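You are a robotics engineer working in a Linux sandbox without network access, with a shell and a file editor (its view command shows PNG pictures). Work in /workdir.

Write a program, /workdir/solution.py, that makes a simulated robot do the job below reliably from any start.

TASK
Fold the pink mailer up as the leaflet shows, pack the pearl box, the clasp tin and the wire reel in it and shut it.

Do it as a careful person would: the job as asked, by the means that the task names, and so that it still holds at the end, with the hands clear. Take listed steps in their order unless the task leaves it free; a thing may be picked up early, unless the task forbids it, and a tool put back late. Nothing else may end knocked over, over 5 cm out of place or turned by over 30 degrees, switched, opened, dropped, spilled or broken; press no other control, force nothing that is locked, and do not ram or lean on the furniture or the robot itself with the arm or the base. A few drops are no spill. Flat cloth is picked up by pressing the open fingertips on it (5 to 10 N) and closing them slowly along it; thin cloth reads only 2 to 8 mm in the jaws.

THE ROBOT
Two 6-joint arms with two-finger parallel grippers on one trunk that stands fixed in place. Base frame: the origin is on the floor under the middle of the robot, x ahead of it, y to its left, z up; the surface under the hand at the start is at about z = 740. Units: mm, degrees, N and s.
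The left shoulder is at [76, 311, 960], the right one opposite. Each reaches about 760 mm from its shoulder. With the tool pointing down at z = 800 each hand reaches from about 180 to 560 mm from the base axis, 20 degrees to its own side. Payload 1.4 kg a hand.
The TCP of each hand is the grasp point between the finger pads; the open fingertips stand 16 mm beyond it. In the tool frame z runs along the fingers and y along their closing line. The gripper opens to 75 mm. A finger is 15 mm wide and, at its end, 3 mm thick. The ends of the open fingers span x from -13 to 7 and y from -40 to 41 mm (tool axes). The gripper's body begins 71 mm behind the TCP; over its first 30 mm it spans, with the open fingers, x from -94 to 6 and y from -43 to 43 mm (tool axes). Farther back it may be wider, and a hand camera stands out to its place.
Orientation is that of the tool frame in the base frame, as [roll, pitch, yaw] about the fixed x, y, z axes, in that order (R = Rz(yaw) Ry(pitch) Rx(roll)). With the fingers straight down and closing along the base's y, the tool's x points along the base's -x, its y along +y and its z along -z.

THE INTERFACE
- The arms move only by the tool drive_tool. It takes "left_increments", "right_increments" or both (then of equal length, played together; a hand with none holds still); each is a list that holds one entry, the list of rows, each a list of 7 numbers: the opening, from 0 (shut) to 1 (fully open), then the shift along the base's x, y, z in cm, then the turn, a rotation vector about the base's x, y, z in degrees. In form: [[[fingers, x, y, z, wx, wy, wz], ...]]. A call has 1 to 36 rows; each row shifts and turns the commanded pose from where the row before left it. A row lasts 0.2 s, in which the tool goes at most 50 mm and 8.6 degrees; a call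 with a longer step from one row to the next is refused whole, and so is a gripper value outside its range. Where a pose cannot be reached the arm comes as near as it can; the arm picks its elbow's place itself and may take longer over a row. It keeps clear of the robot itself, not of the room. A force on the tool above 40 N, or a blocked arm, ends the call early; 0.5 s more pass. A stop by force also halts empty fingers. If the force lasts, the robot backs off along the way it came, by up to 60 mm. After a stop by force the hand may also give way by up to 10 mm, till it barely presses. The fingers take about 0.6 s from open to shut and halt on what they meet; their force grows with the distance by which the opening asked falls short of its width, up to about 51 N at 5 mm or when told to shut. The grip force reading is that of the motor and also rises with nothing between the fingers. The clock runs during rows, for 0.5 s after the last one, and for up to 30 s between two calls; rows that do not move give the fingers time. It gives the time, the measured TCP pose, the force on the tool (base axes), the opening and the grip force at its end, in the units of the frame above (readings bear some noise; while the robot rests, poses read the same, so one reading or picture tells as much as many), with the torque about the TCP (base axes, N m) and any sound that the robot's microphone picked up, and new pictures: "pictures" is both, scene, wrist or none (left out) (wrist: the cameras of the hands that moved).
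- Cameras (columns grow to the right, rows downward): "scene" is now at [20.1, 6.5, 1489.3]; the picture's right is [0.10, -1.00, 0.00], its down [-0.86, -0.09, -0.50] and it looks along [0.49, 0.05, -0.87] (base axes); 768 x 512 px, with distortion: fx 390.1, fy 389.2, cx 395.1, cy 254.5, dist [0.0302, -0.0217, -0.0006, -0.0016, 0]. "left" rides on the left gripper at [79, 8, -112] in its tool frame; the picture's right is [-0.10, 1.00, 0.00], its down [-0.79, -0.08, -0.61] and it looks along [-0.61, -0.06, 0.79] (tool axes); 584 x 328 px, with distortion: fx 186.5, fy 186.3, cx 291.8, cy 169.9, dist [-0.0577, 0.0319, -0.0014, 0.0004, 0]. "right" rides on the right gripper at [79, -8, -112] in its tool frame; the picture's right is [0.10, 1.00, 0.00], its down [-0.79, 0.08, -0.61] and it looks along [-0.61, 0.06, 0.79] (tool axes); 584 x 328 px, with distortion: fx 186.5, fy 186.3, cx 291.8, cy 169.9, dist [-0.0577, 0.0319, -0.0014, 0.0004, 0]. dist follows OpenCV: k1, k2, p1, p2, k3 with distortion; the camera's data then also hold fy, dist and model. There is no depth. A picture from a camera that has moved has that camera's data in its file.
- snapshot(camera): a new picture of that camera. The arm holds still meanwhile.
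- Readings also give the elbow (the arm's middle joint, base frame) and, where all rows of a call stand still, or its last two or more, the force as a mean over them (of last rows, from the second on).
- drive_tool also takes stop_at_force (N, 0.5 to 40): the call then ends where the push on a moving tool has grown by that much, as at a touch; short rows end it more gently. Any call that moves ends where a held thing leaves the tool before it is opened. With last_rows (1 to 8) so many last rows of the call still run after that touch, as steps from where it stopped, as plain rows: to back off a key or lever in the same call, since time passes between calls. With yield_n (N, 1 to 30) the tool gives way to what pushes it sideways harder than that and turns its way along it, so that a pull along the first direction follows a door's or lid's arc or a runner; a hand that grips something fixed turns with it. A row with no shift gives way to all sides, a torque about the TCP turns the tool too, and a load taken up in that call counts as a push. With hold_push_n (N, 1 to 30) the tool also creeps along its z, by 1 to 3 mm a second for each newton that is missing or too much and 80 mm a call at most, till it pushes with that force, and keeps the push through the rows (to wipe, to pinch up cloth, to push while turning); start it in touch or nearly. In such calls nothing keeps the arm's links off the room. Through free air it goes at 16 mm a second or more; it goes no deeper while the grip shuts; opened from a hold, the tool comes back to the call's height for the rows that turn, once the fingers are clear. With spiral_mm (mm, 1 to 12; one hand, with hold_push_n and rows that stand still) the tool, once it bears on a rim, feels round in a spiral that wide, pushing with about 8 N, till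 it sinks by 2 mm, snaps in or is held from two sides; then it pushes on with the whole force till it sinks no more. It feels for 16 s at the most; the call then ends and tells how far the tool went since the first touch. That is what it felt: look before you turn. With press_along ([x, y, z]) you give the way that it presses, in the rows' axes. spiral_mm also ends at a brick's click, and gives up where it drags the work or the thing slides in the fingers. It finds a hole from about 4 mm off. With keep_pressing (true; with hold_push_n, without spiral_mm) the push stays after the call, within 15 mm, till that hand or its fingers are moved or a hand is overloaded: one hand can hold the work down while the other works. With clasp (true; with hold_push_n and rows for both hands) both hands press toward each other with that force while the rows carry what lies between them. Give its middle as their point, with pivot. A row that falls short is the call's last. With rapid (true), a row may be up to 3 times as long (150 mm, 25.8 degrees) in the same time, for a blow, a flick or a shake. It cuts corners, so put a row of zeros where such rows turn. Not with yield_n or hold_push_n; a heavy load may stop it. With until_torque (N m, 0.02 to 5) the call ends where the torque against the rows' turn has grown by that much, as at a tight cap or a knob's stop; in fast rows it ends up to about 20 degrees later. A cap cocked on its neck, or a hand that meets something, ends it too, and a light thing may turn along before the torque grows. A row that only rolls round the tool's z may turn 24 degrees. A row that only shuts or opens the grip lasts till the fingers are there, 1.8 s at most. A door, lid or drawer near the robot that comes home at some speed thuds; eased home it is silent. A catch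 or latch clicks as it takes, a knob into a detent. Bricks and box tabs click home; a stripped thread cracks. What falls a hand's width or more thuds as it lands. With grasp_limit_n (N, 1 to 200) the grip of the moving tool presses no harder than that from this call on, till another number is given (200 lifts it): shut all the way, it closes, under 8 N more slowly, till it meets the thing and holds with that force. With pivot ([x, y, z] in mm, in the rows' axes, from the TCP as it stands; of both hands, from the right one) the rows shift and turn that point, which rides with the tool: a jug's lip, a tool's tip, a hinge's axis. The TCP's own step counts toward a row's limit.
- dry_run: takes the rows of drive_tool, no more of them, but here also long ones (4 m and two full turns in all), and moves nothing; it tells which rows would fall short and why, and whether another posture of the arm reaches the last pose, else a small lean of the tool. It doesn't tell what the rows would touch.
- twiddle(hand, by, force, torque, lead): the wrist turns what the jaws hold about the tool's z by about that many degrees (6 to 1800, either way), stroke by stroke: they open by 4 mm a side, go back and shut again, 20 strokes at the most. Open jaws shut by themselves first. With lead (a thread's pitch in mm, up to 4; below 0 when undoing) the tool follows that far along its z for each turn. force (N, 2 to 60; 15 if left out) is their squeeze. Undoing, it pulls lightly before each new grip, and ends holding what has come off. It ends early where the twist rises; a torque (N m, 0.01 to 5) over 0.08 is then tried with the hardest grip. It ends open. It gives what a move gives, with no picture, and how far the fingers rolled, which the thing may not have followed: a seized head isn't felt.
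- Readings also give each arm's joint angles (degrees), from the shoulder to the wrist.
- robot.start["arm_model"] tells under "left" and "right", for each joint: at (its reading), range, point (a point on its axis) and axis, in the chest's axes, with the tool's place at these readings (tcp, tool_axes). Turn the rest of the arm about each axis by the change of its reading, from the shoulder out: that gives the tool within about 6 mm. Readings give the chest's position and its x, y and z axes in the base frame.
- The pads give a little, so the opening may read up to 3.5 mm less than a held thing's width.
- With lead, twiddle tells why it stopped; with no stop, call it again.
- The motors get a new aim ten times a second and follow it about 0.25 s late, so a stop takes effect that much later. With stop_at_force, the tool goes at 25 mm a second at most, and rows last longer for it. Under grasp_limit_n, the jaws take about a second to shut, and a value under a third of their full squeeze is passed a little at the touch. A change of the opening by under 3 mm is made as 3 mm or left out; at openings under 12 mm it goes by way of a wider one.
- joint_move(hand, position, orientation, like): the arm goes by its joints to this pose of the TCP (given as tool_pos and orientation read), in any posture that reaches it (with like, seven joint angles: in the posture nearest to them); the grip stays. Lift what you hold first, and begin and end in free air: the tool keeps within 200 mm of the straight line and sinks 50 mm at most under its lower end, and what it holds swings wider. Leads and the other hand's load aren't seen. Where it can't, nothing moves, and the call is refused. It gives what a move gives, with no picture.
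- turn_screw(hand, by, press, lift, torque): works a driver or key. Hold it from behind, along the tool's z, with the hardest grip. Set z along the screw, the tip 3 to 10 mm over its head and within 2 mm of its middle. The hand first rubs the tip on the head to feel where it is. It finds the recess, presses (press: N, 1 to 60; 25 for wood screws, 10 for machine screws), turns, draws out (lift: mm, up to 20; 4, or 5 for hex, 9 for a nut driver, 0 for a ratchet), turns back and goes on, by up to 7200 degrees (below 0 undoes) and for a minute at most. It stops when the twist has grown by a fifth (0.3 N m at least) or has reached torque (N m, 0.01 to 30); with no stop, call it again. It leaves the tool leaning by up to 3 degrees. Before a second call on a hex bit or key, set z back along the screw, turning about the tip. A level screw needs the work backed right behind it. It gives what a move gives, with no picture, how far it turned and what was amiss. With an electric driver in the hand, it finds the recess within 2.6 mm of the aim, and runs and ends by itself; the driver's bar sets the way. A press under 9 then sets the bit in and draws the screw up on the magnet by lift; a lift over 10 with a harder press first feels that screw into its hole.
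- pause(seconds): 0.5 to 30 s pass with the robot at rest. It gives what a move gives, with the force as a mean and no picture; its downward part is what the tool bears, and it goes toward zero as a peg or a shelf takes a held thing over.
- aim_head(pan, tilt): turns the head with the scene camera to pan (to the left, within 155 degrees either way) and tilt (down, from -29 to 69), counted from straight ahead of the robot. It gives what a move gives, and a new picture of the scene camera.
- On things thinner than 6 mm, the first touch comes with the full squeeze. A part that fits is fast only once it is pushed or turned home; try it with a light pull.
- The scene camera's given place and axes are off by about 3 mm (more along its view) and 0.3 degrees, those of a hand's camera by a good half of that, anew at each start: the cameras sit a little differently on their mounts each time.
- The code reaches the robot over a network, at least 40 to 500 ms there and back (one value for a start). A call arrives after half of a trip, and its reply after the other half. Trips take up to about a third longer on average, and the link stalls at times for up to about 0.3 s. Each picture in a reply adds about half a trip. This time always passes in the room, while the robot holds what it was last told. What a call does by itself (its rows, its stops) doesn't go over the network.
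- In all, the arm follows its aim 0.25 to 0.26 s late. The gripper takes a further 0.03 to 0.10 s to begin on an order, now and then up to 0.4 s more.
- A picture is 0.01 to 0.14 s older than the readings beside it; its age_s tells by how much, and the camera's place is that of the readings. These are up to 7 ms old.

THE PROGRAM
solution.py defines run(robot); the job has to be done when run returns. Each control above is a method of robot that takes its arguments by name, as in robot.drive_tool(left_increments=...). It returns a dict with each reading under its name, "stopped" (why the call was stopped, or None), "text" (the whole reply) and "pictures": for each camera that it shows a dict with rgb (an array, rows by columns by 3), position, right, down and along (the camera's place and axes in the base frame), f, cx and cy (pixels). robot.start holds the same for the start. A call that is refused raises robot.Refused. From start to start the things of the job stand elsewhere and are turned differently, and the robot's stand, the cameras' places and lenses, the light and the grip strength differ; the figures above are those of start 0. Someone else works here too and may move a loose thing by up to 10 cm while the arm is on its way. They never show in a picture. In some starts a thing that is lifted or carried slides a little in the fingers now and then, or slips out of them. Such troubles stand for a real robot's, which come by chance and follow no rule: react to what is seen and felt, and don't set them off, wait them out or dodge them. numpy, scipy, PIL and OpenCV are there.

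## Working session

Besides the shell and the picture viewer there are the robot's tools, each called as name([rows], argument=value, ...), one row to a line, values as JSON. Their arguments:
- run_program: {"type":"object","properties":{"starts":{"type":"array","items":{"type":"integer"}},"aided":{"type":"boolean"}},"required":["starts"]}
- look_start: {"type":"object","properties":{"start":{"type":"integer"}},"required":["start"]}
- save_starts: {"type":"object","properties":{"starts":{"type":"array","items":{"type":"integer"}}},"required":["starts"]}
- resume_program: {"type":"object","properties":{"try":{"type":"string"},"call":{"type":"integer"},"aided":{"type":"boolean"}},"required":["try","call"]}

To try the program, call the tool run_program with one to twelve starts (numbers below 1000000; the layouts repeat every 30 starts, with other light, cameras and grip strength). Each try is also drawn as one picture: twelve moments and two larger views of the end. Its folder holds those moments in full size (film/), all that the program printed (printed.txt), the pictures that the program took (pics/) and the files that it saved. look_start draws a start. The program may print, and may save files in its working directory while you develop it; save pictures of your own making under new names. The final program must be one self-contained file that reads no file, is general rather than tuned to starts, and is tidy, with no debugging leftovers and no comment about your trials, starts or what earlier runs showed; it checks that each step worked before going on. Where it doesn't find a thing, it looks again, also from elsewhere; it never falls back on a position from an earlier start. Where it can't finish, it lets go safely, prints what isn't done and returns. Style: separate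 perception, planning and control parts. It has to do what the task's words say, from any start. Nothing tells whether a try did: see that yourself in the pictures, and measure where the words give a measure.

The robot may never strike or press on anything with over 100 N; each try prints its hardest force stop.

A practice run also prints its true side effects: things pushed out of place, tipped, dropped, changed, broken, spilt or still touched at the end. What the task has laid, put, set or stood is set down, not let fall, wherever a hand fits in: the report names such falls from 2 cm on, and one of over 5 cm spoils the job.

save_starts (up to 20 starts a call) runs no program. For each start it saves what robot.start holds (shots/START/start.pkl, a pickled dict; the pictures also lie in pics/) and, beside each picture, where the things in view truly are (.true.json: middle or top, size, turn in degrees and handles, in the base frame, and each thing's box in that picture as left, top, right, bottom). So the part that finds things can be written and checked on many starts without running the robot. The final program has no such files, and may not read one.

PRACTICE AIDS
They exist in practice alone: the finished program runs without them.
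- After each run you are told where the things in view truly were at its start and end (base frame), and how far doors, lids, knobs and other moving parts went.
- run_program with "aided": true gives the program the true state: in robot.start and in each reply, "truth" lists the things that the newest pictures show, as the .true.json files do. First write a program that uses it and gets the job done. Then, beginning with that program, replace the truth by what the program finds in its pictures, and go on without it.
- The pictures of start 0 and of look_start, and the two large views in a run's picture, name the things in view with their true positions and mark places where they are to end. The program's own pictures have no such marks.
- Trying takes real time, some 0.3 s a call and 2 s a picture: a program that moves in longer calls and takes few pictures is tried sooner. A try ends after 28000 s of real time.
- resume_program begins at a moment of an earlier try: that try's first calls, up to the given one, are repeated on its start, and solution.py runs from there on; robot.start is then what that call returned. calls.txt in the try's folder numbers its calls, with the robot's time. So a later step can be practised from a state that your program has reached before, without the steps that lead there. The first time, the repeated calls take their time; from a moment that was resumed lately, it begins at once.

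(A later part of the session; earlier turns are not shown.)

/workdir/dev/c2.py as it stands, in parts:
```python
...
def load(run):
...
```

```bash
cd /workdir; ls; ls src dev runs; cat src/a_geom.py src/b_arm.py src/f_control.py
```

```text
__pycache__
dev
geo0.py
ortho0.py
pics
runs
shots
solution.py
src
start0
dev:
c1.py
c2.py
c3.py
c4.py
c5.py
c6.py
c7.py
cal.pkl
calib.txt
cam.py
e1.py
e2.py
e3.py
e4.py
e5.py
e6.py
e7.py
e8.py
flat.py
h.py
kin.py
last.sh
lib0.py
lib1.py
mk.sh
model.py
mont.py
off.py
steps.py
t.py
t1.py
t2.py
t3.py
t4.py
t5.py

runs:
003_start8
004_start8
005_start8
006_start8
007_start8
008_start6
009_start8
010_start6
011_start8
012_start15
012_start27
012_start8
013_start8
014_start8
015_start8
016_start8
017_start8

src:
a_geom.py
b_arm.py
f_control.py
"""Folds a roll-end mailer from its flat blank, packs three things in it and shuts it.

Parts: geometry and models, perception, planning, control, and the job itself.
Units are mm, degrees and N. The mailer's own frame has X to the right of someone
who faces its front wall, Y towards the lid and Z up from the table.
"""
from dataclasses import dataclass, field, replace

import cv2
import numpy as np
from scipy.ndimage import map_coordinates
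from scipy.optimize import least_squares
from scipy.spatial.transform import Rotation

TABLE_Z = 740.0
LEFT, RIGHT = "left", "right"
SIDES = (LEFT, RIGHT)
SIGN = {LEFT: -1, RIGHT: 1}
OTHER = {LEFT: RIGHT, RIGHT: LEFT}
EX, EY, EZ = np.eye(3)


class Failure(Exception):
    """A step of the job cannot be finished."""


# ======================================================================================
# Geometry
# ======================================================================================

def vec(*values):
    return np.array(values, float)


def unit(v):
    v = np.asarray(v, float)
    return v / np.linalg.norm(v)


def sin(degrees):
    return np.sin(np.radians(degrees))


def cos(degrees):
    return np.cos(np.radians(degrees))


def wrap(degrees, period=360.0):
    return (degrees + period / 2) % period - period / 2


def turn(rotation_vector):
    """Rotation matrix of a rotation vector in degrees."""
    return cv2.Rodrigues(np.radians(np.asarray(rotation_vector, float)))[0]


def turn_vector(matrix):
    return Rotation.from_matrix(matrix).as_rotvec(degrees=True)


def tool_axes(along, camera_side):
    """Tool orientation with the fingers pointing along a direction and the camera to one side."""
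    z = unit(along)
    x = unit(np.asarray(camera_side, float) - z * (z @ camera_side))
    return np.column_stack([x, np.cross(z, x), z])


@dataclass
class Pose:
    p: np.ndarray
    R: np.ndarray = field(default_factory=lambda: np.eye(3))

    def __matmul__(self, other):
        return Pose(self.p + self.R @ other.p, self.R @ other.R)

    def inverse(self):
        return Pose(-self.R.T @ self.p, self.R.T)

    def apply(self, points):
        return np.asarray(points, float) @ self.R.T + self.p

    def shifted(self, offset):
        return Pose(self.p + offset, self.R)

    def turned(self, rotation_vector, about):
        R = turn(rotation_vector)
        return Pose(about + R @ (self.p - about), R @ self.R)

    def towards(self, other, share):
        return Pose(self.p + share * (other.p - self.p),
                    turn(share * turn_vector(other.R @ self.R.T)) @ self.R)


# ======================================================================================
# Model of an arm
# ======================================================================================

JOINT_LOW = vec(-148, -88, 20, -88, 2, -118)
JOINT_HIGH = vec(173, 118, 175, 88, 178, 118)
JOINT_STIFFNESS = vec(80, 80, 80, 10, 10, 10) * 1000 * np.pi / 180    # N mm per degree
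JOINT_FRICTION = vec(0.12, 0.37, 0.22, 0.29, 0.27, 0.2)                # degrees of lag
UNSEEN_FLEX = 0.06    # share of a joint's wind-up that lies beyond its motor's reading
UPPER_ARM, FOREARM, WRIST_LINK = 264.0, vec(-60, 0, 245), 74.0
WRIST_TO_TCP = vec(44.2, 0, 166.2)
TCP_TO_TIP = Pose(vec(3, 0, 15))
FULL_GAP = 75.0


class ArmModel:
    """Kinematics of one arm, as its motors read it and as it truly stands.

    The errors are six joint offsets, the shift and tilt of the arm's foot, and the
    shift and tilt of the hand camera on its mount.
    """

    ERROR_SPREAD = vec(1.2, 2, 2.5, 3, 2, 2, 5, 5, 4, 0.8, 0.8, 1.7, 1.7, 2.2, 0.2, 0.2)

    def __init__(self, side):
        self.sign = SIGN[side]
        self.foot = vec(60, -300 * self.sign, 960)
        self.errors = np.zeros(16)

    def chain(self, q):
        """Points on the six joint axes, the axes, and the TCP's pose."""
        R = turn(EZ * self.sign * q[0])
        shoulder, pitch_axis = self.foot + 20 * R[:, 0], R[:, 1]
        R = R @ turn(EY * q[1])
        elbow = shoulder + UPPER_ARM * R[:, 2]
        R = R @ turn(EY * q[2])
        wrist = elbow + R @ FOREARM
        R = R @ turn(EY * q[3])
        knuckle, swing_axis = wrist + WRIST_LINK * R[:, 2], self.sign * R[:, 0]
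        R = R @ turn(EX * self.sign * (q[4] - 90)) @ turn(EZ * self.sign * q[5])
        points = np.array([self.foot, shoulder, elbow, wrist, knuckle, knuckle])
        axes = np.array([self.sign * EZ, pitch_axis, pitch_axis, pitch_axis, swing_axis,
                         self.sign * R[:, 2]])
        return points, axes, Pose(knuckle + R @ WRIST_TO_TCP, R)

    def read_tcp(self, q):
        return self.chain(q)[2]

    def read_joints(self, tcp):
        """Joint angles for a TCP pose as it is read; a pose too far off gives a straight elbow."""
        knuckle = tcp.p - tcp.R @ WRIST_TO_TCP - self.foot
        heading = np.degrees(np.arctan2(knuckle[1], knuckle[0]))
        plane = turn(EZ * heading)
        along = plane.T @ tcp.R[:, 2]
        pitch = np.degrees(np.arctan2(along[0], along[2])) % 360
        swing = -np.degrees(np.arcsin(np.clip(along[1], -1, 1)))
        wrist = plane.T @ knuckle - 20 * EX - WRIST_LINK * vec(sin(pitch), 0, cos(pitch))
        forearm = np.linalg.norm(FOREARM)
        bend = np.arccos(np.clip((wrist @ wrist - UPPER_ARM ** 2 - forearm ** 2)
                                 / (2 * UPPER_ARM * forearm), -1, 1))
        shoulder = np.degrees(np.arctan2(wrist[0], wrist[2])
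                              - np.arctan2(forearm * np.sin(bend), UPPER_ARM + forearm * np.cos(bend)))
        elbow = np.degrees(bend + np.arctan2(-FOREARM[0], FOREARM[2]))
        roll = (plane @ turn(EY * pitch) @ turn(EX * swing)).T @ tcp.R
        return vec(self.sign * heading, shoulder, elbow, pitch - shoulder - elbow,
                   90 + self.sign * swing, self.sign * np.degrees(np.arctan2(roll[1, 0], roll[0, 0])))

    def footing(self, errors):
        tilt = turn([errors[9], errors[10], 0])
        return Pose(self.foot + errors[6:9] - tilt @ self.foot, tilt)

    def tip(self, q, errors=None):
        """True pose of the point between the fingertips at these joint readings."""
        errors = self.errors if errors is None else errors
        return self.footing(errors) @ self.read_tcp(q + errors[:6]) @ TCP_TO_TIP

    def joints(self, tip):
        """Joint readings at which the fingertips truly have this pose."""
        tcp = self.footing(self.errors).inverse() @ tip @ TCP_TO_TIP.inverse()
        return self.read_joints(tcp) - self.errors[:6]

    def camera(self, q, mount, errors=None):
        """True pose of the hand camera, whose given pose in the tool's frame is mount."""
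        errors = self.errors if errors is None else errors
        true_mount = Pose(mount.p + errors[11:14], mount.R @ turn([errors[14], errors[15], 0]))
        return self.tip(q, errors) @ TCP_TO_TIP.inverse() @ true_mount

    def margin(self, tip):
        """Degrees that the joints have left to their limits at this pose."""
        q = self.joints(tip)
        return min((q - JOINT_LOW).min(), (JOINT_HIGH - q).min())

    def jacobian(self, q, point):
        """Shift of a point on the tool (mm) and turn of the tool per degree of each joint."""
        points, axes, _ = self.chain(q)
        return np.vstack([np.radians(np.cross(axes, point - points)).T, axes.T])

    def wind_up(self, q, force, point):
        """How far the soft joints must be aimed past q to exert this force at this point."""
        return np.degrees(self.jacobian(q, point)[:3].T @ force) / JOINT_STIFFNESS


# ======================================================================================
# Control
# ======================================================================================

@dataclass
class Goal:
    """Where the fingertips are to be, how far apart, and the force that they are to exert.

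    The force acts at `contact`, a point in the frame of the fingertips.
    """
    pose: Pose
    gap: float = 0.0
    force: np.ndarray = field(default_factory=lambda: np.zeros(3))
    contact: np.ndarray = field(default_factory=lambda: np.zeros(3))

    def towards(self, other, share):
        def mix(a, b):
            return a + share * (np.asarray(b, float) - a)
        return Goal(self.pose.towards(other.pose, share), other.gap,
                    mix(self.force, other.force), mix(self.contact, other.contact))

    def seen_from(self, frame):
        """This goal, given in a frame, in the coordinates that the frame is given in."""
        return replace(self, pose=frame @ self.pose, force=frame.R @ self.force)


class Hand:
    """State of one arm: what it was last told and what it last read."""

    def __init__(self, side, reply):
        self.side = side
        self.model = ArmModel(side)
        self.read(reply)
        self.aim, self.trim = self.q.copy(), np.zeros(6)
        self.goal = Goal(self.tip, self.gap)

    def read(self, reply):
        orientation = Rotation.from_euler("xyz", reply[self.side + "_orientation"], degrees=True)
        self.tcp = Pose(vec(*reply[self.side + "_tool_pos"]), orientation.as_matrix())
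        self.q = self.model.read_joints(self.tcp)
        self.gap = min(reply[self.side + "_finger_gap"], FULL_GAP)
        self.force = -vec(*reply[self.side + "_force"])

    @property
    def tip(self):
        return self.model.tip(self.q - UNSEEN_FLEX * (self.aim - self.q))

    def forget_aim(self):
        """After a stop the robot goes on from where it stands, not from where it was sent."""
        self.aim = self.q.copy()
        self.trim = np.zeros(6)
        self.goal = Goal(self.tip, self.goal.gap)

    def aim_for(self, goal):
        q = self.model.joints(goal.pose)
        return q + (1 + UNSEEN_FLEX) * self.model.wind_up(q, goal.force, goal.pose.apply(goal.contact))


class Motion:
    """Moves the two soft arms along goals for their true fingertips."""

    ROW_TIME, MAX_ROWS = 0.2, 36

    def __init__(self, robot):
        self.robot = robot
        self.hands = {side: Hand(side, robot.start) for side in SIDES}
        self.reply = robot.start

    def __getitem__(self, side):
        return self.hands[side]

    def _rows(self, hand, aims):
        """Rows of drive_tool that lead through these (joint aim, gap) pairs."""
        rows, before = [], hand.model.read_tcp(hand.aim)
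        for q, gap in aims:
            after = hand.model.read_tcp(q)
            shift, spin = after.p - before.p, turn_vector(after.R @ before.R.T)
            parts = int(max(np.linalg.norm(shift) / 48, np.linalg.norm(spin) / 8.4)) + 1
            rows += [[float(v) for v in (gap / FULL_GAP, *shift / parts / 10, *spin / parts)]] * parts
            before = after
        return rows

    def _play(self, aims, rest=0, **options):
        rows = {side: self._rows(self[side], aims[side]) for side in aims}
        count = max(len(r) for r in rows.values()) + rest
        for side, r in rows.items():
            r += [[r[-1][0]] + [0.0] * 6] * (count - len(r))
            self[side].aim = aims[side][-1][0]
        for first in range(0, count, self.MAX_ROWS):
            self.reply = self.robot.drive_tool(
                **{side + "_increments": [r[first:first + self.MAX_ROWS]] for side, r in rows.items()},
                **options)
            for hand in self.hands.values():
                hand.read(self.reply)
            if self.reply["stopped"] or "short" in self.reply["text"]:
                for side in rows:
                    self[side].forget_aim()
                return False
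        return True

    def move(self, paths, speed=120.0, rest=0, keep_trim=False, **options):
        """Leads the hands along straight lines through lists of goals, in step with each other."""
        aims = {side: [] for side in paths}
        for index in range(max(len(goals) for goals in paths.values())):
            legs = {side: (self[side].goal, goals[min(index, len(goals) - 1)])
                    for side, goals in paths.items()}
            length = max(max(np.linalg.norm(b.pose.p - a.pose.p),
                             3 * np.linalg.norm(turn_vector(b.pose.R @ a.pose.R.T)),
                             3 * np.linalg.norm(b.force - a.force)) for a, b in legs.values())
            count = int(length / (speed * self.ROW_TIME)) + 1
            for side, (a, b) in legs.items():
                aims[side] += [(self[side].aim_for(a.towards(b, (k + 1) / count)), b.gap)
                               for k in range(count)]
                self[side].goal = b
        for side, path in aims.items():
            hand, old_trim = self[side], self[side].trim
            if not keep_trim:
                last_leg = path[-1][0] - (path[-3][0] if len(path) > 2 else hand.aim - old_trim)
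                hand.trim = JOINT_FRICTION * np.tanh(last_leg / 0.5)
            aims[side] = [(q + old_trim + (hand.trim - old_trim) * (k + 1) / len(path), gap)
                          for k, (q, gap) in enumerate(path)]
        return self._play(aims, rest, **options)

    def travel(self, goals, **options):
        """Takes the hands through free air to one goal each, joint by joint."""
        ends = {side: self[side].aim_for(goal) for side, goal in goals.items()}
        count = int(max(np.linalg.norm((ends[side] - self[side].aim) * vec(1.4, 1.4, 1.3, 1.2, 1, 1))
                        for side in goals) / 7) + 2
        shares = np.linspace(0, 1, count + 1)[1:]
        shares = (shares + shares ** 2 * (3 - 2 * shares)) / 2
        aims = {}
        for side, goal in goals.items():
            hand, way = self[side], ends[side] - self[side].aim
            hand.goal, hand.trim = goal, JOINT_FRICTION * np.tanh(way / 0.5)
            aims[side] = [(hand.aim + s * (way + hand.trim), goal.gap) for s in shares]
        return self._play(aims, **options)

    def settle(self, *sides, tolerance=1.2, tries=3, ignore=None):
        """Trims the aims till the fingertips are at their goals, but for the direction `ignore`."""
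        for _ in range(tries):
            aims = {}
            for side in sides:
                hand = self[side]
                tip, goal = hand.tip, hand.goal.pose
                miss, twist = goal.p - tip.p, turn_vector(goal.R @ tip.R.T)
                if ignore is not None:
                    miss = miss - ignore * (miss @ ignore)
                if np.linalg.norm(miss) > tolerance or np.linalg.norm(twist) > tolerance:
                    step = hand.model.joints(Pose(tip.p + miss, goal.R)) - hand.model.joints(tip)
                    step *= min(1.0, 4.0 / np.abs(step).max())
                    hand.trim = hand.trim + step
                    aims[side] = [(hand.aim + step / 2, hand.goal.gap), (hand.aim + step, hand.goal.gap)]
            if not aims:
                return
            self._play(aims)

    def set_gap(self, gaps, limit=None):
        """Opens or shuts the fingers where the hands stand, and waits for them."""
        for side, gap in gaps.items():
            self[side].goal = replace(self[side].goal, gap=gap)
        options = {} if limit is None else {"grasp_limit_n": limit}
        self._play({side: [(self[side].aim, gap)] for side, gap in gaps.items()}, rest=3, **options)
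```

```bash
cd /workdir; cat dev/h.py dev/steps.py dev/mk.sh dev/calib.txt dev/off.py dev/last.sh dev/mont.py dev/model.py dev/cam.py dev/flat.py
```

```text
import pickle, base64
np.set_printoptions(precision=1, suppress=True, linewidth=200)
SHORT={'front wall':'front','back wall':'back','lid':'lid'}
def short(n):
    n=n[12:]
    for a,b in (('right ','R'),('left ','L')):
        if n.startswith(a): return {'front ear':'front_ear','back ear':'back_ear','outer wall':'outer','wall top':'top','inner wall':'inner','lid wing':'wing'}[n[len(a):]]+b
    return SHORT.get(n,'tuck' if 'tuck' in n else n)
def things(r):
    t=r.get('truth',[])
    return t['things'] if isinstance(t,dict) else t
class Spy:
    def __init__(s,robot,n=0): s.robot=robot; s.start=robot.start; s.Refused=robot.Refused; s.n=n; s.log=[]; s.tag=''; s.ang={}; s.M=None; s.m=None; s.take(robot.start)
    def take(s,r):
        for x in things(r):
            if x['name']=='pink mailer': s.M=Pose(vec(*x['centre'][:2],740),turn(EZ*x['yaw'])); s.raw=(x['centre'],x['yaw'],x['tilt'])
            elif 'now' in x: s.ang[short(x['name'])]=x['now']
    def __getattr__(s,k):
        def f(**kw):
            r=getattr(s.robot,k)(**kw); s.n+=1; s.take(r)
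            s.log.append(dict(n=s.n,tag=s.tag,call=k,r=dict(r),errors={h:s.m[h].model.errors.copy() for h in SIDES} if s.m else None))
            odd=[x for x in r['text'].split('\n') if not x.startswith(('left_','right_','chest','head','time_s','left joints','right joints','stops so far'))]
            if odd and k!='snapshot': print('   !',s.n,' | '.join(odd)[:260])
            return r
        return f
    def save(s): pickle.dump(s.log,open('log.pkl','wb'))
class X:
    """experiment helper, all in the mailer frame"""
    def __init__(s,robot,start=None,state=None):
        s.spy=Spy(robot); s.m=Motion(s.spy); s.spy.m=s.m; s.M=s.spy.M
        if state:
            d=pickle.loads(base64.b64decode(state)); s.spy.n=d['n']; s.spy.ang=dict(d['ang'],**s.spy.ang); s.M=Pose(*d['M']); s.spy.M=s.spy.M or s.M
            for h in SIDES:
                a=s.m[h]; a.model.errors,a.aim,a.trim,g=d[h]; a.goal=Goal(Pose(g[0],g[1]),*g[2:])
        else:
            for h in SIDES: s.m[h].model.errors=np.array(CALIB[start][h]); s.m[h].forget_aim()
    def ckpt(s,name):
        d=dict(n=s.spy.n,ang=s.spy.ang,M=(s.M.p,s.M.R))
        for h in SIDES: a=s.m[h]; g=a.goal; d[h]=(a.model.errors,a.aim,a.trim,(g.pose.p,g.pose.R,g.gap,g.force,g.contact))
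        open(f'ck_{name}.txt','w').write(base64.b64encode(pickle.dumps(d)).decode()); print('CKPT',name,s.spy.n)
    def W(s,h,g):
        w=g.seen_from(s.M); mg=s.m[h].model.margin(w.pose)
        if mg<2: print('   MARGIN',h,g.pose.p,s.m[h].model.joints(w.pose))
        return w
    def move(s,left=None,right=None,**kw): return s.m.move({h:[s.W(h,g) for g in (p if isinstance(p,list) else [p])] for h,p in ((LEFT,left),(RIGHT,right)) if p is not None},**kw)
    def travel(s,left=None,right=None,**kw): return s.m.travel({h:s.W(h,g) for h,g in ((LEFT,left),(RIGHT,right)) if g is not None},**kw)
    def goal(s,h): return s.m[h].goal.seen_from(s.M.inverse())
    def tip(s,h): return s.M.inverse()@s.m[h].tip
    def sync(s): s.see(); s.M=s.spy.M
    def see(s,*cams):
        for c in cams or ('scene',): s.spy.snapshot(camera=c)
    def show(s,tag,*hs):
        o=f'{s.spy.n} {tag}:'
        for h in hs:
            t=s.tip(h); g=s.goal(h); o+=f' {h[0]} {t.p} e{t.p-g.pose.p} r{turn_vector(t.R@g.pose.R.T)} F{s.M.R.T@s.m[h].force} g{s.m[h].gap}'
        print(o); print('      ',s.spy.raw,{k:round(v) for k,v in s.spy.ang.items() if abs(v)>1.5})
def park(x,*hs):
    x.m.travel({h:Goal(Pose(vec(270,-SIGN[h]*400,930),tool_axes(-EZ,-EX)),0) for h in hs})
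def slant(h,azimuth,elevation,roll=0):
    s=SIGN[h]; z=vec(-s*sin(azimuth)*cos(elevation),cos(azimuth)*cos(elevation),-sin(elevation))
    side=vec(-s*cos(azimuth),-sin(azimuth),0); below=vec(s*sin(azimuth)*sin(elevation),-cos(azimuth)*sin(elevation),-cos(elevation))
    return tool_axes(z,below*cos(roll)+side*sin(roll))
def pinch_lift(x,h,edge,out,length,R0,upto=42,press=22,grip=10,off=0,tilt=3):
    gap=min(75,length+off+7); mid=edge-out*(length+off-gap/2); axis=np.cross(out,EZ)
    P=Pose(mid,R0).turned(axis*-tilt,mid)
    s=np.sign(P.R[:,1]@-out); B=vec(0,s*gap/2,0)
    x.travel(**{h:Goal(P.shifted(EZ*45),gap)})
    x.move(**{h:Goal(P.shifted(EZ*7),gap)}); x.m.settle(h)
    x.move(**{h:[Goal(P,gap,contact=B),Goal(P,gap,-EZ*press,B*0.6)]},speed=60,keep_trim=True); x.show('touch',h)
    x.m.set_gap({h:0},limit=grip); x.show(f'shut {x.m.reply[h+"_gripper_force"]}',h)
    g=x.m[h].gap; P=Pose(x.tip(h).p,P.R); B=vec(0,s*(g/2+2),0); piv=P.apply(B)
    x.move(**{h:[Goal(P.turned(axis*a,piv),0,-EZ*press-out*a/10,B) for a in np.linspace(0,upto,6)[1:]]},keep_trim=True,speed=70,pictures='wrist'); x.show(f'lift {x.m.reply[h+"_gripper_force"]}',h)
    gap=min(75,x.m[h].gap+8); P=x.tip(h); g=x.goal(h)
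    x.move(**{h:[Goal(P,gap,-EZ*8,B),Goal(P.shifted(EZ*4),gap),Goal(P.shifted(EZ*30+out*10),gap),Goal(Pose(mid+EZ*60,R0),gap)]},grasp_limit_n=200); x.show('off',h)
def hold(x,h,at,R,press=20):
    P=Pose(vec(*at,3),R)
    x.travel(**{h:Goal(P.shifted(EZ*90))}); x.move(**{h:Goal(P.shifted(EZ*6))}); x.m.settle(h,tolerance=2)
    x.move(**{h:[Goal(P.shifted(-EZ)),Goal(P,0,-EZ*press)]},speed=80,keep_trim=True); x.show('hold',h)
def unhold(x,h):
    P=x.tip(h); x.move(**{h:[Goal(P),Goal(P.shifted(EZ*90))]})
# usage: mk.sh experiment.py [checkpoint file]
cd /workdir
{ cat src/a_geom.py src/b_arm.py src/f_control.py dev/h.py; echo "CALIB=$(cat dev/calib.txt)"; if [ -n "$2" ]; then echo "STATE='$(cat $2)'"; else echo STATE=None; fi; cat dev/steps.py dev/$1; } > solution.py
python3 -m py_compile solution.py
{8: {'left': [0.38, -0.21, 1.09, -0.14, 0.83, 2.19, 7.23, -0.47, 2.52, 0.89, -0.29, -2.78, 1.42, 0.28, 0.0, 0.0], 'right': [-0.14, 0.16, 0.29, 2.56, -1.42, -1.55, 12.85, 0.02, -2.2, -0.97, -0.63, -0.36, -0.27, -1.94, 0.0, 0.0]}, 27: {'left': [-0.5, -0.41, 1.05, 2.58, -0.32, -1.83, 15.19, -5.53, 1.23, 0.75, 0.09, -2.06, 2.01, -2.71, 0.0, 0.0], 'right': [0.03, 0.43, 0.62, 0.97, -0.04, 0.85, 6.92, -0.37, 0.11, -0.49, -0.64, 0.38, 0.34, -2.34, 0.0, 0.0]}, 15: {'left': [-0.98, 0.39, 0.08, -0.06, -1.88, -1.4, -1.39, -0.87, 2.63, 0.57, -0.12, 0.66, 0.86, -2.91, 0.0, 0.0], 'right': [-0.63, 0.09, 0.82, -1.09, -3.66, 1.8, -0.6, -5.97, -1.57, -0.57, -0.87, -1.95, 1.22, 0.22, 0.0, 0.0]}}exec(''.join(open('/workdir/src/'+f).read() for f in ('a_geom.py','b_arm.py','f_control.py'))+open('/workdir/dev/h.py').read()+open('/workdir/dev/steps.py').read())
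def MM(cx=400,cy=0,yaw=-90): return Pose(vec(cx,cy,740),turn(EZ*yaw))
def info(h,g,M=MM(),tag=''):
    m=ArmModel(h); w=g.seen_from(M); q=m.joints(w.pose); d=1.06*m.wind_up(q,w.force,w.pose.apply(w.contact)); a,b=m.read_tcp(q),m.read_tcp(q+d)
    print(tag,'q',q,'wind',d,'dist %.0f ang %.0f'%(np.linalg.norm(a.p-b.p),np.linalg.norm(turn_vector(a.R@b.R.T))),'knuckle',m.chain(q)[0][4],'W',m.chain(q)[0][3])
cd /workdir; cat $(ls -d runs/* | tail -1)/printed.txt | cut -c1-${1:-220}
import sys,glob,cv2,numpy as np
# usage: mont.py run pattern-list cols scale [gamma]
run=glob.glob(f'/workdir/runs/{sys.argv[1]}_*')[0]
fs=[]
for pat in sys.argv[2].split(','): fs+=sorted(glob.glob(f'{run}/pics/{pat}.png'))
cols=int(sys.argv[3]); sc=float(sys.argv[4]); ims=[]
for f in fs:
    im=cv2.imread(f)
    if 'scene' in f: im=cv2.resize(im[150:355,210:575],(584,328),interpolation=cv2.INTER_CUBIC)
    im=cv2.resize(im,None,fx=sc,fy=sc,interpolation=cv2.INTER_CUBIC if sc>1 else cv2.INTER_AREA)
    im=(255*(im/255.)**0.75).astype(np.uint8)
    cv2.putText(im,f.split('/')[-1][:-4],(3,14),0,0.5,(0,255,0),1); ims.append(im)
while len(ims)%cols: ims.append(ims[0]*0)
cv2.imwrite('/workdir/pics/t.png',np.vstack([np.hstack(ims[i:i+cols]) for i in range(0,len(ims),cols)]))
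import numpy as np, cv2
from scipy.spatial.transform import Rotation as Rot
def _mirror(p): return p+[(-x,y) for x,y in p[::-1]]
def _panels():
    notch=[(11.5*np.sin(a),-119.5+11.5*np.cos(a)) for a in np.linspace(0.2,np.pi/2,4)]
    corner=[(63+20*np.cos(a),266+20*np.sin(a)) for a in np.linspace(0,np.pi/2,5)]
    P={'base':(None,None,None,_mirror([(98.2,-56.5),(98.2,56.5)])),
       'front':('base',(0,-56.5),(-1,0),_mirror(notch+[(95,-119.5),(95,-56.5)])),
       'back':('base',(0,56.5),(1,0),_mirror([(95,56.5),(95,119.5)])),
       'lid':('back',(0,119.5),(1,0),_mirror([(87,119.5),(87,229)])),
       'tuck':('lid',(0,229),(1,0),_mirror([(83,229)]+corner))}
    side={'front_ear':('front',95,[(95,-118),(124,-118),(147,-104),(147,-62),(143,-58.5),(95,-58.5)]),
          'back_ear':('back',95,[(95,58.5),(143,58.5),(147,62),(147,104),(124,118),(95,118)]),
          'outer':('base',98.2,[(98.2,-57.5),(161.2,-57.5),(161.2,57.5),(98.2,57.5)]),
          'top':('outer',161.2,[(161.2,-57.5),(168.1,-54),(168.1,54),(161.2,57.5)]),
          'inner':('top',168.1,[(168.1,-54),(230,-52),(230,52),(168.1,54)]),
          'wing':('lid',87,[(87,122),(100,126),(114,136),(127,152),(137,173),(138,207),(87,224)])}
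    for s,t in ((1,'R'),(-1,'L')):
        for n,(par,x,poly) in side.items():
            P[n+t]=(par+t if par in side else par,(s*x,0),(0,-s),[(s*a,b) for a,b in poly[::s]])
    return {n:(a,b,c,np.array(d,float)) for n,(a,b,c,d) in P.items()}
PANELS=_panels()
def frames(pose,ang):
    """pose=(R,t) of mid-plane of base; returns dict name->(R,t)"""
    F={}
    for n,(par,pt,ax,_) in PANELS.items():
        if par is None: F[n]=pose; continue
        R,t=F[par]; Q=Rot.from_rotvec(np.radians(ang.get(n,0))*np.array([*ax,0.])).as_matrix(); p=np.array([*pt,0.])
        F[n]=(R@Q,t+R@(p-Q@p))
    return F
import json,pickle,numpy as np,cv2
def proj(p,P):
    d=np.asarray(P,float)-np.array(p['position']); x=d@p['right'];y=d@p['down'];z=d@p['along']
    z=np.where(z<1,np.nan,z)
    x=x/z;y=y/z;k1,k2,p1,p2,k3=p['dist'];r=x*x+y*y;f=1+k1*r+k2*r*r+k3*r**3
    f=np.where(r>4.5,np.nan,f)
    return np.stack([p['f']*(x*f+2*p1*x*y+p2*(r+2*x*x))+p['cx'],p['fy']*(y*f+p1*(r+2*y*y)+2*p2*x*y)+p['cy']],-1)
def ray(p,uv):
    K=np.array([[p['f'],0,p['cx']],[0,p['fy'],p['cy']],[0,0,1]])
    n=cv2.undistortPoints(np.array(uv,float).reshape(-1,1,2),K,np.array(p['dist'])).reshape(-1,2)
    return n[:,:1]*p['right']+n[:,1:]*p['down']+p['along']
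def onz(p,uv,z):
    d=ray(p,uv); return p['position']+d*((z-p['position'][2])/d[:,2:])
def ortho(p,z=740,xr=(50,950),yr=(-750,750),S=0.5):
    X,Y=np.meshgrid(np.arange(xr[1],xr[0],-1/S),np.arange(yr[1],yr[0],-1/S),indexing='ij')
    uv=np.nan_to_num(proj(p,np.stack([X,Y,0*X+z],-1)),nan=-10).astype(np.float32)
    return cv2.remap(p['rgb'],uv[...,0],uv[...,1],cv2.INTER_LINEAR)
from scipy.optimize import least_squares
from scipy.ndimage import map_coordinates
def mag(im):
    f=np.log(im.astype(np.float32)+4); return f[...,0]+f[...,2]-2*f[...,1]
def outline(step=4):
    pts=[];nr=[]
    for n,(_,_,_,P) in PANELS.items():
        for a,b in zip(P,np.roll(P,-1,0)):
            L=np.linalg.norm(b-a); k=max(1,int(L/step)); t=(b-a)/L; o=np.array([t[1],-t[0]])
            for s in (np.arange(k)+.5)/k:
                p=a+(b-a)*s
                if not any(cv2.pointPolygonTest(Q[3].astype(np.float32),tuple(map(float,p+o*d)),False)>0 for Q in PANELS.values() for d in (2,4)): pts.append(p);nr.append(o)
    return np.array(pts),np.array(nr)
OP,ON=outline()
def moved(p,x,c):
    Q=rv(x[3:]); q=dict(p)
    for k in ('right','down','along'): q[k]=Q@p[k]
    q['position']=c+Q@(p['position']-c)+x[:3]; return q
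def fitcam(p,M,c,draw=None):
    P=M.c+np.c_[OP,np.full(len(OP),3.)]@M.R.T; N=np.c_[ON,0*ON[:,0]]@M.R.T
    im=cv2.GaussianBlur(p['rgb'].astype(np.float32),(0,0),0.6); g=mag(cv2.GaussianBlur(p['rgb'].astype(np.float32),(0,0),1.2)); x=np.zeros(6)
    for rng in (25,15,8,4,3,3):
        q=moved(p,x,c); u=proj(q,P); n=proj(q,P+N*.5)-u; T=proj(q,P+np.cross(N,[0,0,1])*.5)-u
        T/=np.linalg.norm(T,axis=1)[:,None]; n=np.c_[T[:,1],-T[:,0]]*np.sign(n[:,0]*T[:,1]-n[:,1]*T[:,0])[:,None]
        ok=np.nonzero((u[:,0]>5)&(u[:,0]<g.shape[1]-5)&(u[:,1]>5)&(u[:,1]<g.shape[0]-5))[0]
        s=np.arange(-rng-5,rng+5.01,.5); U=u[ok,None]+n[ok,None]*s[None,:,None]
        G=map_coordinates(g,[U[...,1],U[...,0]],order=1,mode='nearest')
        C=np.stack([map_coordinates(im[...,k],[U[...,1],U[...,0]],order=1,mode='nearest') for k in range(3)],-1)
        I=[];D=[]
        for j in range(len(ok)):
            cr=np.nonzero((G[j,9:-10]>0.2)&(G[j,10:-9]<=0.2))[0]+9
            if not len(cr): continue
            k=cr[np.argmin(abs(s[cr]))]
            a=C[j,k-9:k-5].mean(0);b=C[j,k+6:k+10].mean(0)
            if b[0]<1.2*b[2] or G[j,k-9:k-5].mean()<0.28: continue
            w=((C[j,k-6:k+7]-b)@(a-b))/((a-b)@(a-b)); d=np.abs(C[j,k-6:k+7]-a).sum(1)/np.abs(a-b).sum()
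            e=np.nonzero(d>0.5)[0]
            if not len(e) or e[0]==0: continue
            e=e[0]; I.append(ok[j]); D.append(s[k-6+e-1]+.5*(0.5-d[e-1])/(d[e]-d[e-1]))
        I=np.array(I);Y=u[I]+n[I]*np.array(D)[:,None]
        f=lambda x: np.r_[np.nan_to_num(((proj(moved(p,x,c),P[I])-Y)*n[I]).sum(1)),x/[10,10,10,5,5,5]]
        x=least_squares(f,x,loss='cauchy',f_scale=max(.5,rng/8)).x
    r=f(x)[:-6]
    return x,len(I),np.median(abs(r)),moved(p,x,c)
```

View /workdir/start0/pics/000_scene.png

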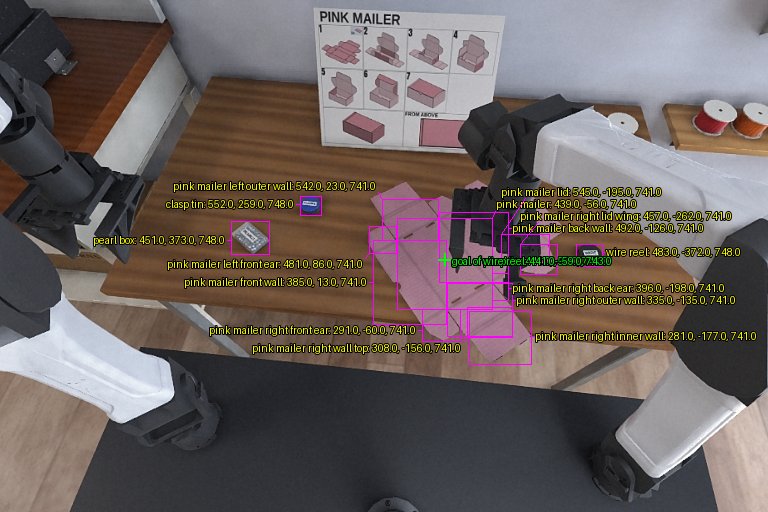

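```bash
cd /workdir; cat dev/e7.py; echo ------; cat dev/e8.py; echo; ls runs/016_start8 runs/016_start8/pics | head -60; python3 -c "
import json
t=json.load(open('shots/8/pics/000_scene.true.json'))
t=t['things'] if isinstance(t,dict) else t
for x in t: print(x)
"
```

```text
def run(robot):
    x=X(robot,8,STATE)
    try:
        park(x,LEFT,RIGHT); x.sync()
        pinch_lift(x,RIGHT,vec(138,190,0),EX,51,slant(RIGHT,0,52),44); x.sync()
        pinch_lift(x,RIGHT,vec(230,0,0),EX,62,slant(RIGHT,0,70),44); x.sync()
        pinch_lift(x,RIGHT,vec(50,-119.5,0),-EY,63,tool_axes(-EZ,EX),42); park(x,RIGHT); x.sync()
        pinch_lift(x,LEFT,vec(-230,0,0),-EX,62,slant(LEFT,0,70),44); park(x,LEFT); x.sync(); x.show('end'); x.ckpt('pinched')
    finally: x.spy.save()
------
def run(robot):
    x=X(robot,8,STATE)
    try:
        park(x,LEFT,RIGHT); x.sync()
        h=RIGHT; R=tool_axes(-EZ,-EY)
        hold(x,h,(0,0),R,12); P=x.goal(h).pose
        for f in range(2,13,1):
            x.move(right=Goal(P,0,-EZ*12+EX*f),keep_trim=True,pictures='wrist'); x.show(f'f={f}',h)
            if abs(x.tip(h).p[0])>15: break
        unhold(x,h); park(x,RIGHT); x.sync()
        hold(x,LEFT,(-30,0),slant(LEFT,60,60),15); x.sync()
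        P=Pose(vec(200,-64,-1),R); x.travel(right=Goal(P.shifted(EZ*40))); x.move(right=Goal(P.shifted(EZ*6))); x.m.settle(h); x.move(right=Goal(P,0,-EZ*1.5),keep_trim=True)
        P=P.shifted(EY*9)
        for f in range(1,11,1):
            x.move(right=Goal(P,0,-EZ*1.5+EY*f),keep_trim=True,pictures='wrist'); x.show(f'f={f}',h)
            if x.tip(h).p[1]>-35: break
        unhold(x,h); unhold(x,LEFT)
    finally: x.spy.save()

runs/016_start8:
calls.txt
ck_pinched.txt
film
film.png
log.pkl
pics
printed.txt
solution.py

runs/016_start8/pics:
000_left.json
000_left.png
000_right.json
000_right.png
000_scene.json
000_scene.png
002_scene.json
002_scene.png
010_right.json
010_right.png
013_scene.json
013_scene.png
023_right.json
023_right.png
026_scene.json
026_scene.png
037_right.json
037_right.png
041_scene.json
041_scene.png
048_left.json
048_left.png
052_scene.json
052_scene.png
{'name': 'pink mailer', 'centre': [394.0, -21.0, 741.0], 'size': [196.0, 113.0, 3.0], 'yaw': -88.0, 'tilt': 0, 'foot_top_z': [740.0, 743.0], 'box': [359, 304, 444, 351]}
{'name': 'pearl box', 'centre': [666.0, 266.0, 748.0], 'size': [70.0, 46.0, 16.0], 'yaw': 91.0, 'tilt': 0, 'foot_top_z': [740.0, 756.0]}
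{'name': 'pink mailer inside', 'top': [398.0, -21.0, 743.0], 'size': [152.0, 86.0], 'yaw': -88.0}
{'name': 'clasp tin', 'centre': [423.0, 296.0, 748.0], 'size': [44.0, 43.0, 16.0], 'yaw': 148.0, 'tilt': 0, 'foot_top_z': [740.0, 756.0], 'box': [259, 307, 280, 327]}
{'name': 'wire reel', 'centre': [491.0, -398.0, 748.0], 'size': [48.0, 48.0, 16.0], 'yaw': 29.0, 'tilt': 0, 'foot_top_z': [740.0, 756.0], 'box': [534, 279, 556, 298]}
{'name': 'pink mailer right wall top', 'centre': [400.0, -186.0, 741.0], 'moves': 'turns', 'axis': [-1.0, -0.04, 0.0], 'pivot': [400.0, -182.0, 741.0], 'now': 0.0, 'shut_open': [90.0, 0.0], 'box': [462, 303, 473, 344]}
{'name': 'pink mailer right outer wall', 'centre': [399.0, -151.0, 741.0], 'moves': 'turns', 'axis': [-1.0, -0.04, 0.0], 'pivot': [398.0, -119.0, 741.0], 'now': -0.0, 'shut_open': [90.0, 0.0], 'box': [438, 302, 472, 347]}
{'name': 'pink mailer right front ear', 'centre': [312.0, -144.0, 741.0], 'handles': [[317.0, -164.0, 741.0]], 'moves': 'turns', 'axis': [-1.0, -0.04, 0.0], 'pivot': [309.0, -119.0, 741.0], 'now': -0.0, 'shut_open': [90.0, 0.0], 'box': [443, 346, 469, 373]}
{'name': 'pink mailer right inner wall', 'centre': [402.0, -220.0, 741.0], 'handles': [[403.0, -243.0, 741.0]], 'moves': 'turns', 'axis': [-1.0, -0.04, 0.0], 'pivot': [401.0, -189.0, 741.0], 'now': 0.0, 'shut_open': [90.0, 0.0], 'box': [465, 303, 499, 344]}
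{'name': 'pink mailer left front ear', 'centre': [303.0, 95.0, 741.0], 'handles': [[306.0, 115.0, 741.0]], 'moves': 'turns', 'axis': [1.0, 0.04, 0.0], 'pivot': [301.0, 70.0, 741.0], 'now': -0.0, 'shut_open': [90.0, 0.0], 'box': [337, 352, 361, 379]}
{'name': 'pink mailer left outer wall', 'centre': [389.0, 109.0, 741.0], 'moves': 'turns', 'axis': [1.0, 0.04, 0.0], 'pivot': [390.0, 77.0, 741.0], 'now': -0.0, 'shut_open': [90.0, 0.0], 'box': [331, 307, 359, 354]}
{'name': 'pink mailer left wall top', 'centre': [387.0, 144.0, 741.0], 'moves': 'turns', 'axis': [1.0, 0.04, 0.0], 'pivot': [387.0, 140.0, 741.0], 'now': 0.0, 'shut_open': [90.0, 0.0], 'box': [328, 310, 334, 352]}
{'name': 'pink mailer right back ear', 'centre': [485.0, -138.0, 741.0], 'handles': [[482.0, -157.0, 741.0]], 'moves': 'turns', 'axis': [-1.0, -0.04, 0.0], 'pivot': [486.0, -112.0, 741.0], 'now': 0.0, 'shut_open': [90.0, 0.0], 'box': [433, 283, 456, 303]}
{'name': 'pink mailer left inner wall', 'centre': [386.0, 178.0, 741.0], 'handles': [[385.0, 201.0, 741.0]], 'moves': 'turns', 'axis': [1.0, 0.04, 0.0], 'pivot': [387.0, 147.0, 741.0], 'now': 0.0, 'shut_open': [90.0, 0.0], 'box': [301, 311, 331, 352]}
{'name': 'pink mailer front wall', 'centre': [306.0, -25.0, 741.0], 'moves': 'turns', 'axis': [-0.04, 1.0, 0.0], 'pivot': [337.0, -23.0, 741.0], 'now': 0.0, 'shut_open': [90.0, 0.0], 'box': [360, 346, 447, 380]}
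{'name': 'pink mailer left back ear', 'centre': [476.0, 102.0, 741.0], 'handles': [[471.0, 121.0, 741.0]], 'moves': 'turns', 'axis': [1.0, 0.04, 0.0], 'pivot': [479.0, 77.0, 741.0], 'now': 0.0, 'shut_open': [90.0, 0.0], 'box': [340, 287, 361, 308]}
```

```bash
cd /workdir; ls pics; cat runs/016_start8/printed.txt | cut -c1-260
```

```text
leaf.png
o8.png
ov0.png
ov1.png
ov2.png
ov3.png
ov4.png
t.png
   ! 6 stopped in row 7 (right hand): the arm was blocked (hand on something outside); the commanded pose is now the measured one
6 touch: r [115.3 192.4   6.8] e[0. 0. 0.] r[0. 0. 0.] F[-0.6  2.4 -0.8] g57.6
       ([394.0, -21.0, 742.0], -88.0, 0) {}
7 shut 10.7: r [117.9 192.5   6.9] e[2.6 0.1 0.1] r[-0.5 -0.6 -0.2] F[-0.2 -0.2 -2. ] g0.0
       ([391.0, -15.0, 742.0], -84.0, 0) {}
   ! 8 stopped in row 13 (right hand): the arm was blocked; the commanded pose is now the measured one
8 lift 10.1: r [119.2 193.6   9.4] e[0. 0. 0.] r[0. 0. 0.] F[ 0.2  0.9 -0.2] g0.0
       ([391.0, -15.0, 742.0], -84.0, 0) {}
9 off: r [103.9 186.   46.7] e[-12.1  -4.  -13.3] r[-0.9  2.8  2.3] F[ 0.1  1.7 -1.4] g7.9
       ([391.0, -14.0, 741.0], -84.0, 0) {}
16 touch: r [201.5  -0.1  -2. ] e[-1.  -0.1 -2. ] r[-0.2 -2.4  1.6] F[  8.2   3.6 -33. ] g67.8
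       ([393.0, -21.0, 742.0], -83.0, 0) {}
17 shut 6.6: r [210.5   0.6  -2.1] e[ 8.   0.6 -2.1] r[-0.3 -3.3  0.8] F[  3.6   1.3 -31.2] g45.3
       ([393.0, -21.0, 742.0], -83.0, 0) {}
18 lift 44.7: r [184.7   4.6   2.7] e[-19.8   4.  -12.6] r[0.  4.3 1.9] F[  1.    1.4 -23. ] g0.0
       ([393.0, -22.0, 742.0], -83.0, 0) {}
19 off: r [191.2  -1.4  48.7] e[-11.3  -1.4 -11.3] r[-0.4  3.3  1. ] F[ 0.9 -0.8  1.2] g7.9
       ([392.0, -23.0, 742.0], -83.0, 0) {}
26 touch: r [ 50.2 -93.1   0. ] e[ 0.2 -1.6  0. ] r[-1.1  1.1  0.3] F[ -0.6  -3.  -22.3] g69.5
       ([393.0, -25.0, 742.0], -83.0, 0) {}
27 shut 5.5: r [ 50.3 -92.9  -0.2] e[ 0.3 -1.4 -0.2] r[-0.9  1.1  0.2] F[ -0.2  -1.5 -22.9] g60.3
       ([390.0, -25.0, 742.0], -83.0, 0) {}
28 lift 7.7: r [ 54.1 -83.4  23.5] e[3.8 2.3 1.8] r[-0.4 -1.4  2.2] F[ -6.2  14.7 -25. ] g59.4
       ([390.0, -25.0, 741.0], -83.0, 0) {'front': 41}
   MARGIN right [ 54.1 -83.4  27.5] [ 39.2  65.3  61.4  86.3  73.  -64.5]
   MARGIN right [ 54.1 -93.4  53.5] [ 39.8  60.2  65.3  87.4  72.6 -64. ]
   ! 29 stopped in row 2 (right hand): the force on the tool passed its limit at 44 N (the readings are from after the stop); the commanded pose is now the measured one
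29 off: r [ 51.  -83.6  27.9] e[0. 0. 0.] r[0. 0. 0.] F[ 3.  -5.1 -2.5] g67.3
       ([395.0, -23.0, 742.0], -83.0, 0) {'front': 15}
34 touch: l [-206.3   -3.3   -0.3] e[-3.8 -3.3 -0.3] r[-1.2  1.9  0.3] F[ -0.9   0.3 -25.6] g68.4
       ([394.0, -23.0, 742.0], -83.0, 0) {'front': 15}
35 shut 8.9: l [-205.    -2.7    1.1] e[-2.5 -2.7  1.1] r[-1.1  1.4  0.4] F[ -0.2   0.5 -25.6] g59.0
       ([393.0, -20.0, 742.0], -83.0, 0) {'front': 15}
36 lift 10.8: l [-193.4   -1.7   24.8] e[3.9 1.  1.3] r[-0.3 -1.3  0.5] F[  5.    0.4 -25.8] g57.2
       ([393.0, -20.0, 742.0], -83.0, 0) {'innerL': 41, 'front': 15}
37 off: l [-201.9   -0.9   59.4] e[ 0.6 -0.9 -0.6] r[-0.6  0.6  0.3] F[-2.6 -2.7  0.5] g65.1
       ([393.0, -20.0, 742.0], -83.0, 0) {'innerL': 16, 'front': 15}
39 end:
       ([393.0, -20.0, 742.0], -83.0, 0) {'innerL': 16, 'front': 15}
CKPT pinched 39
```

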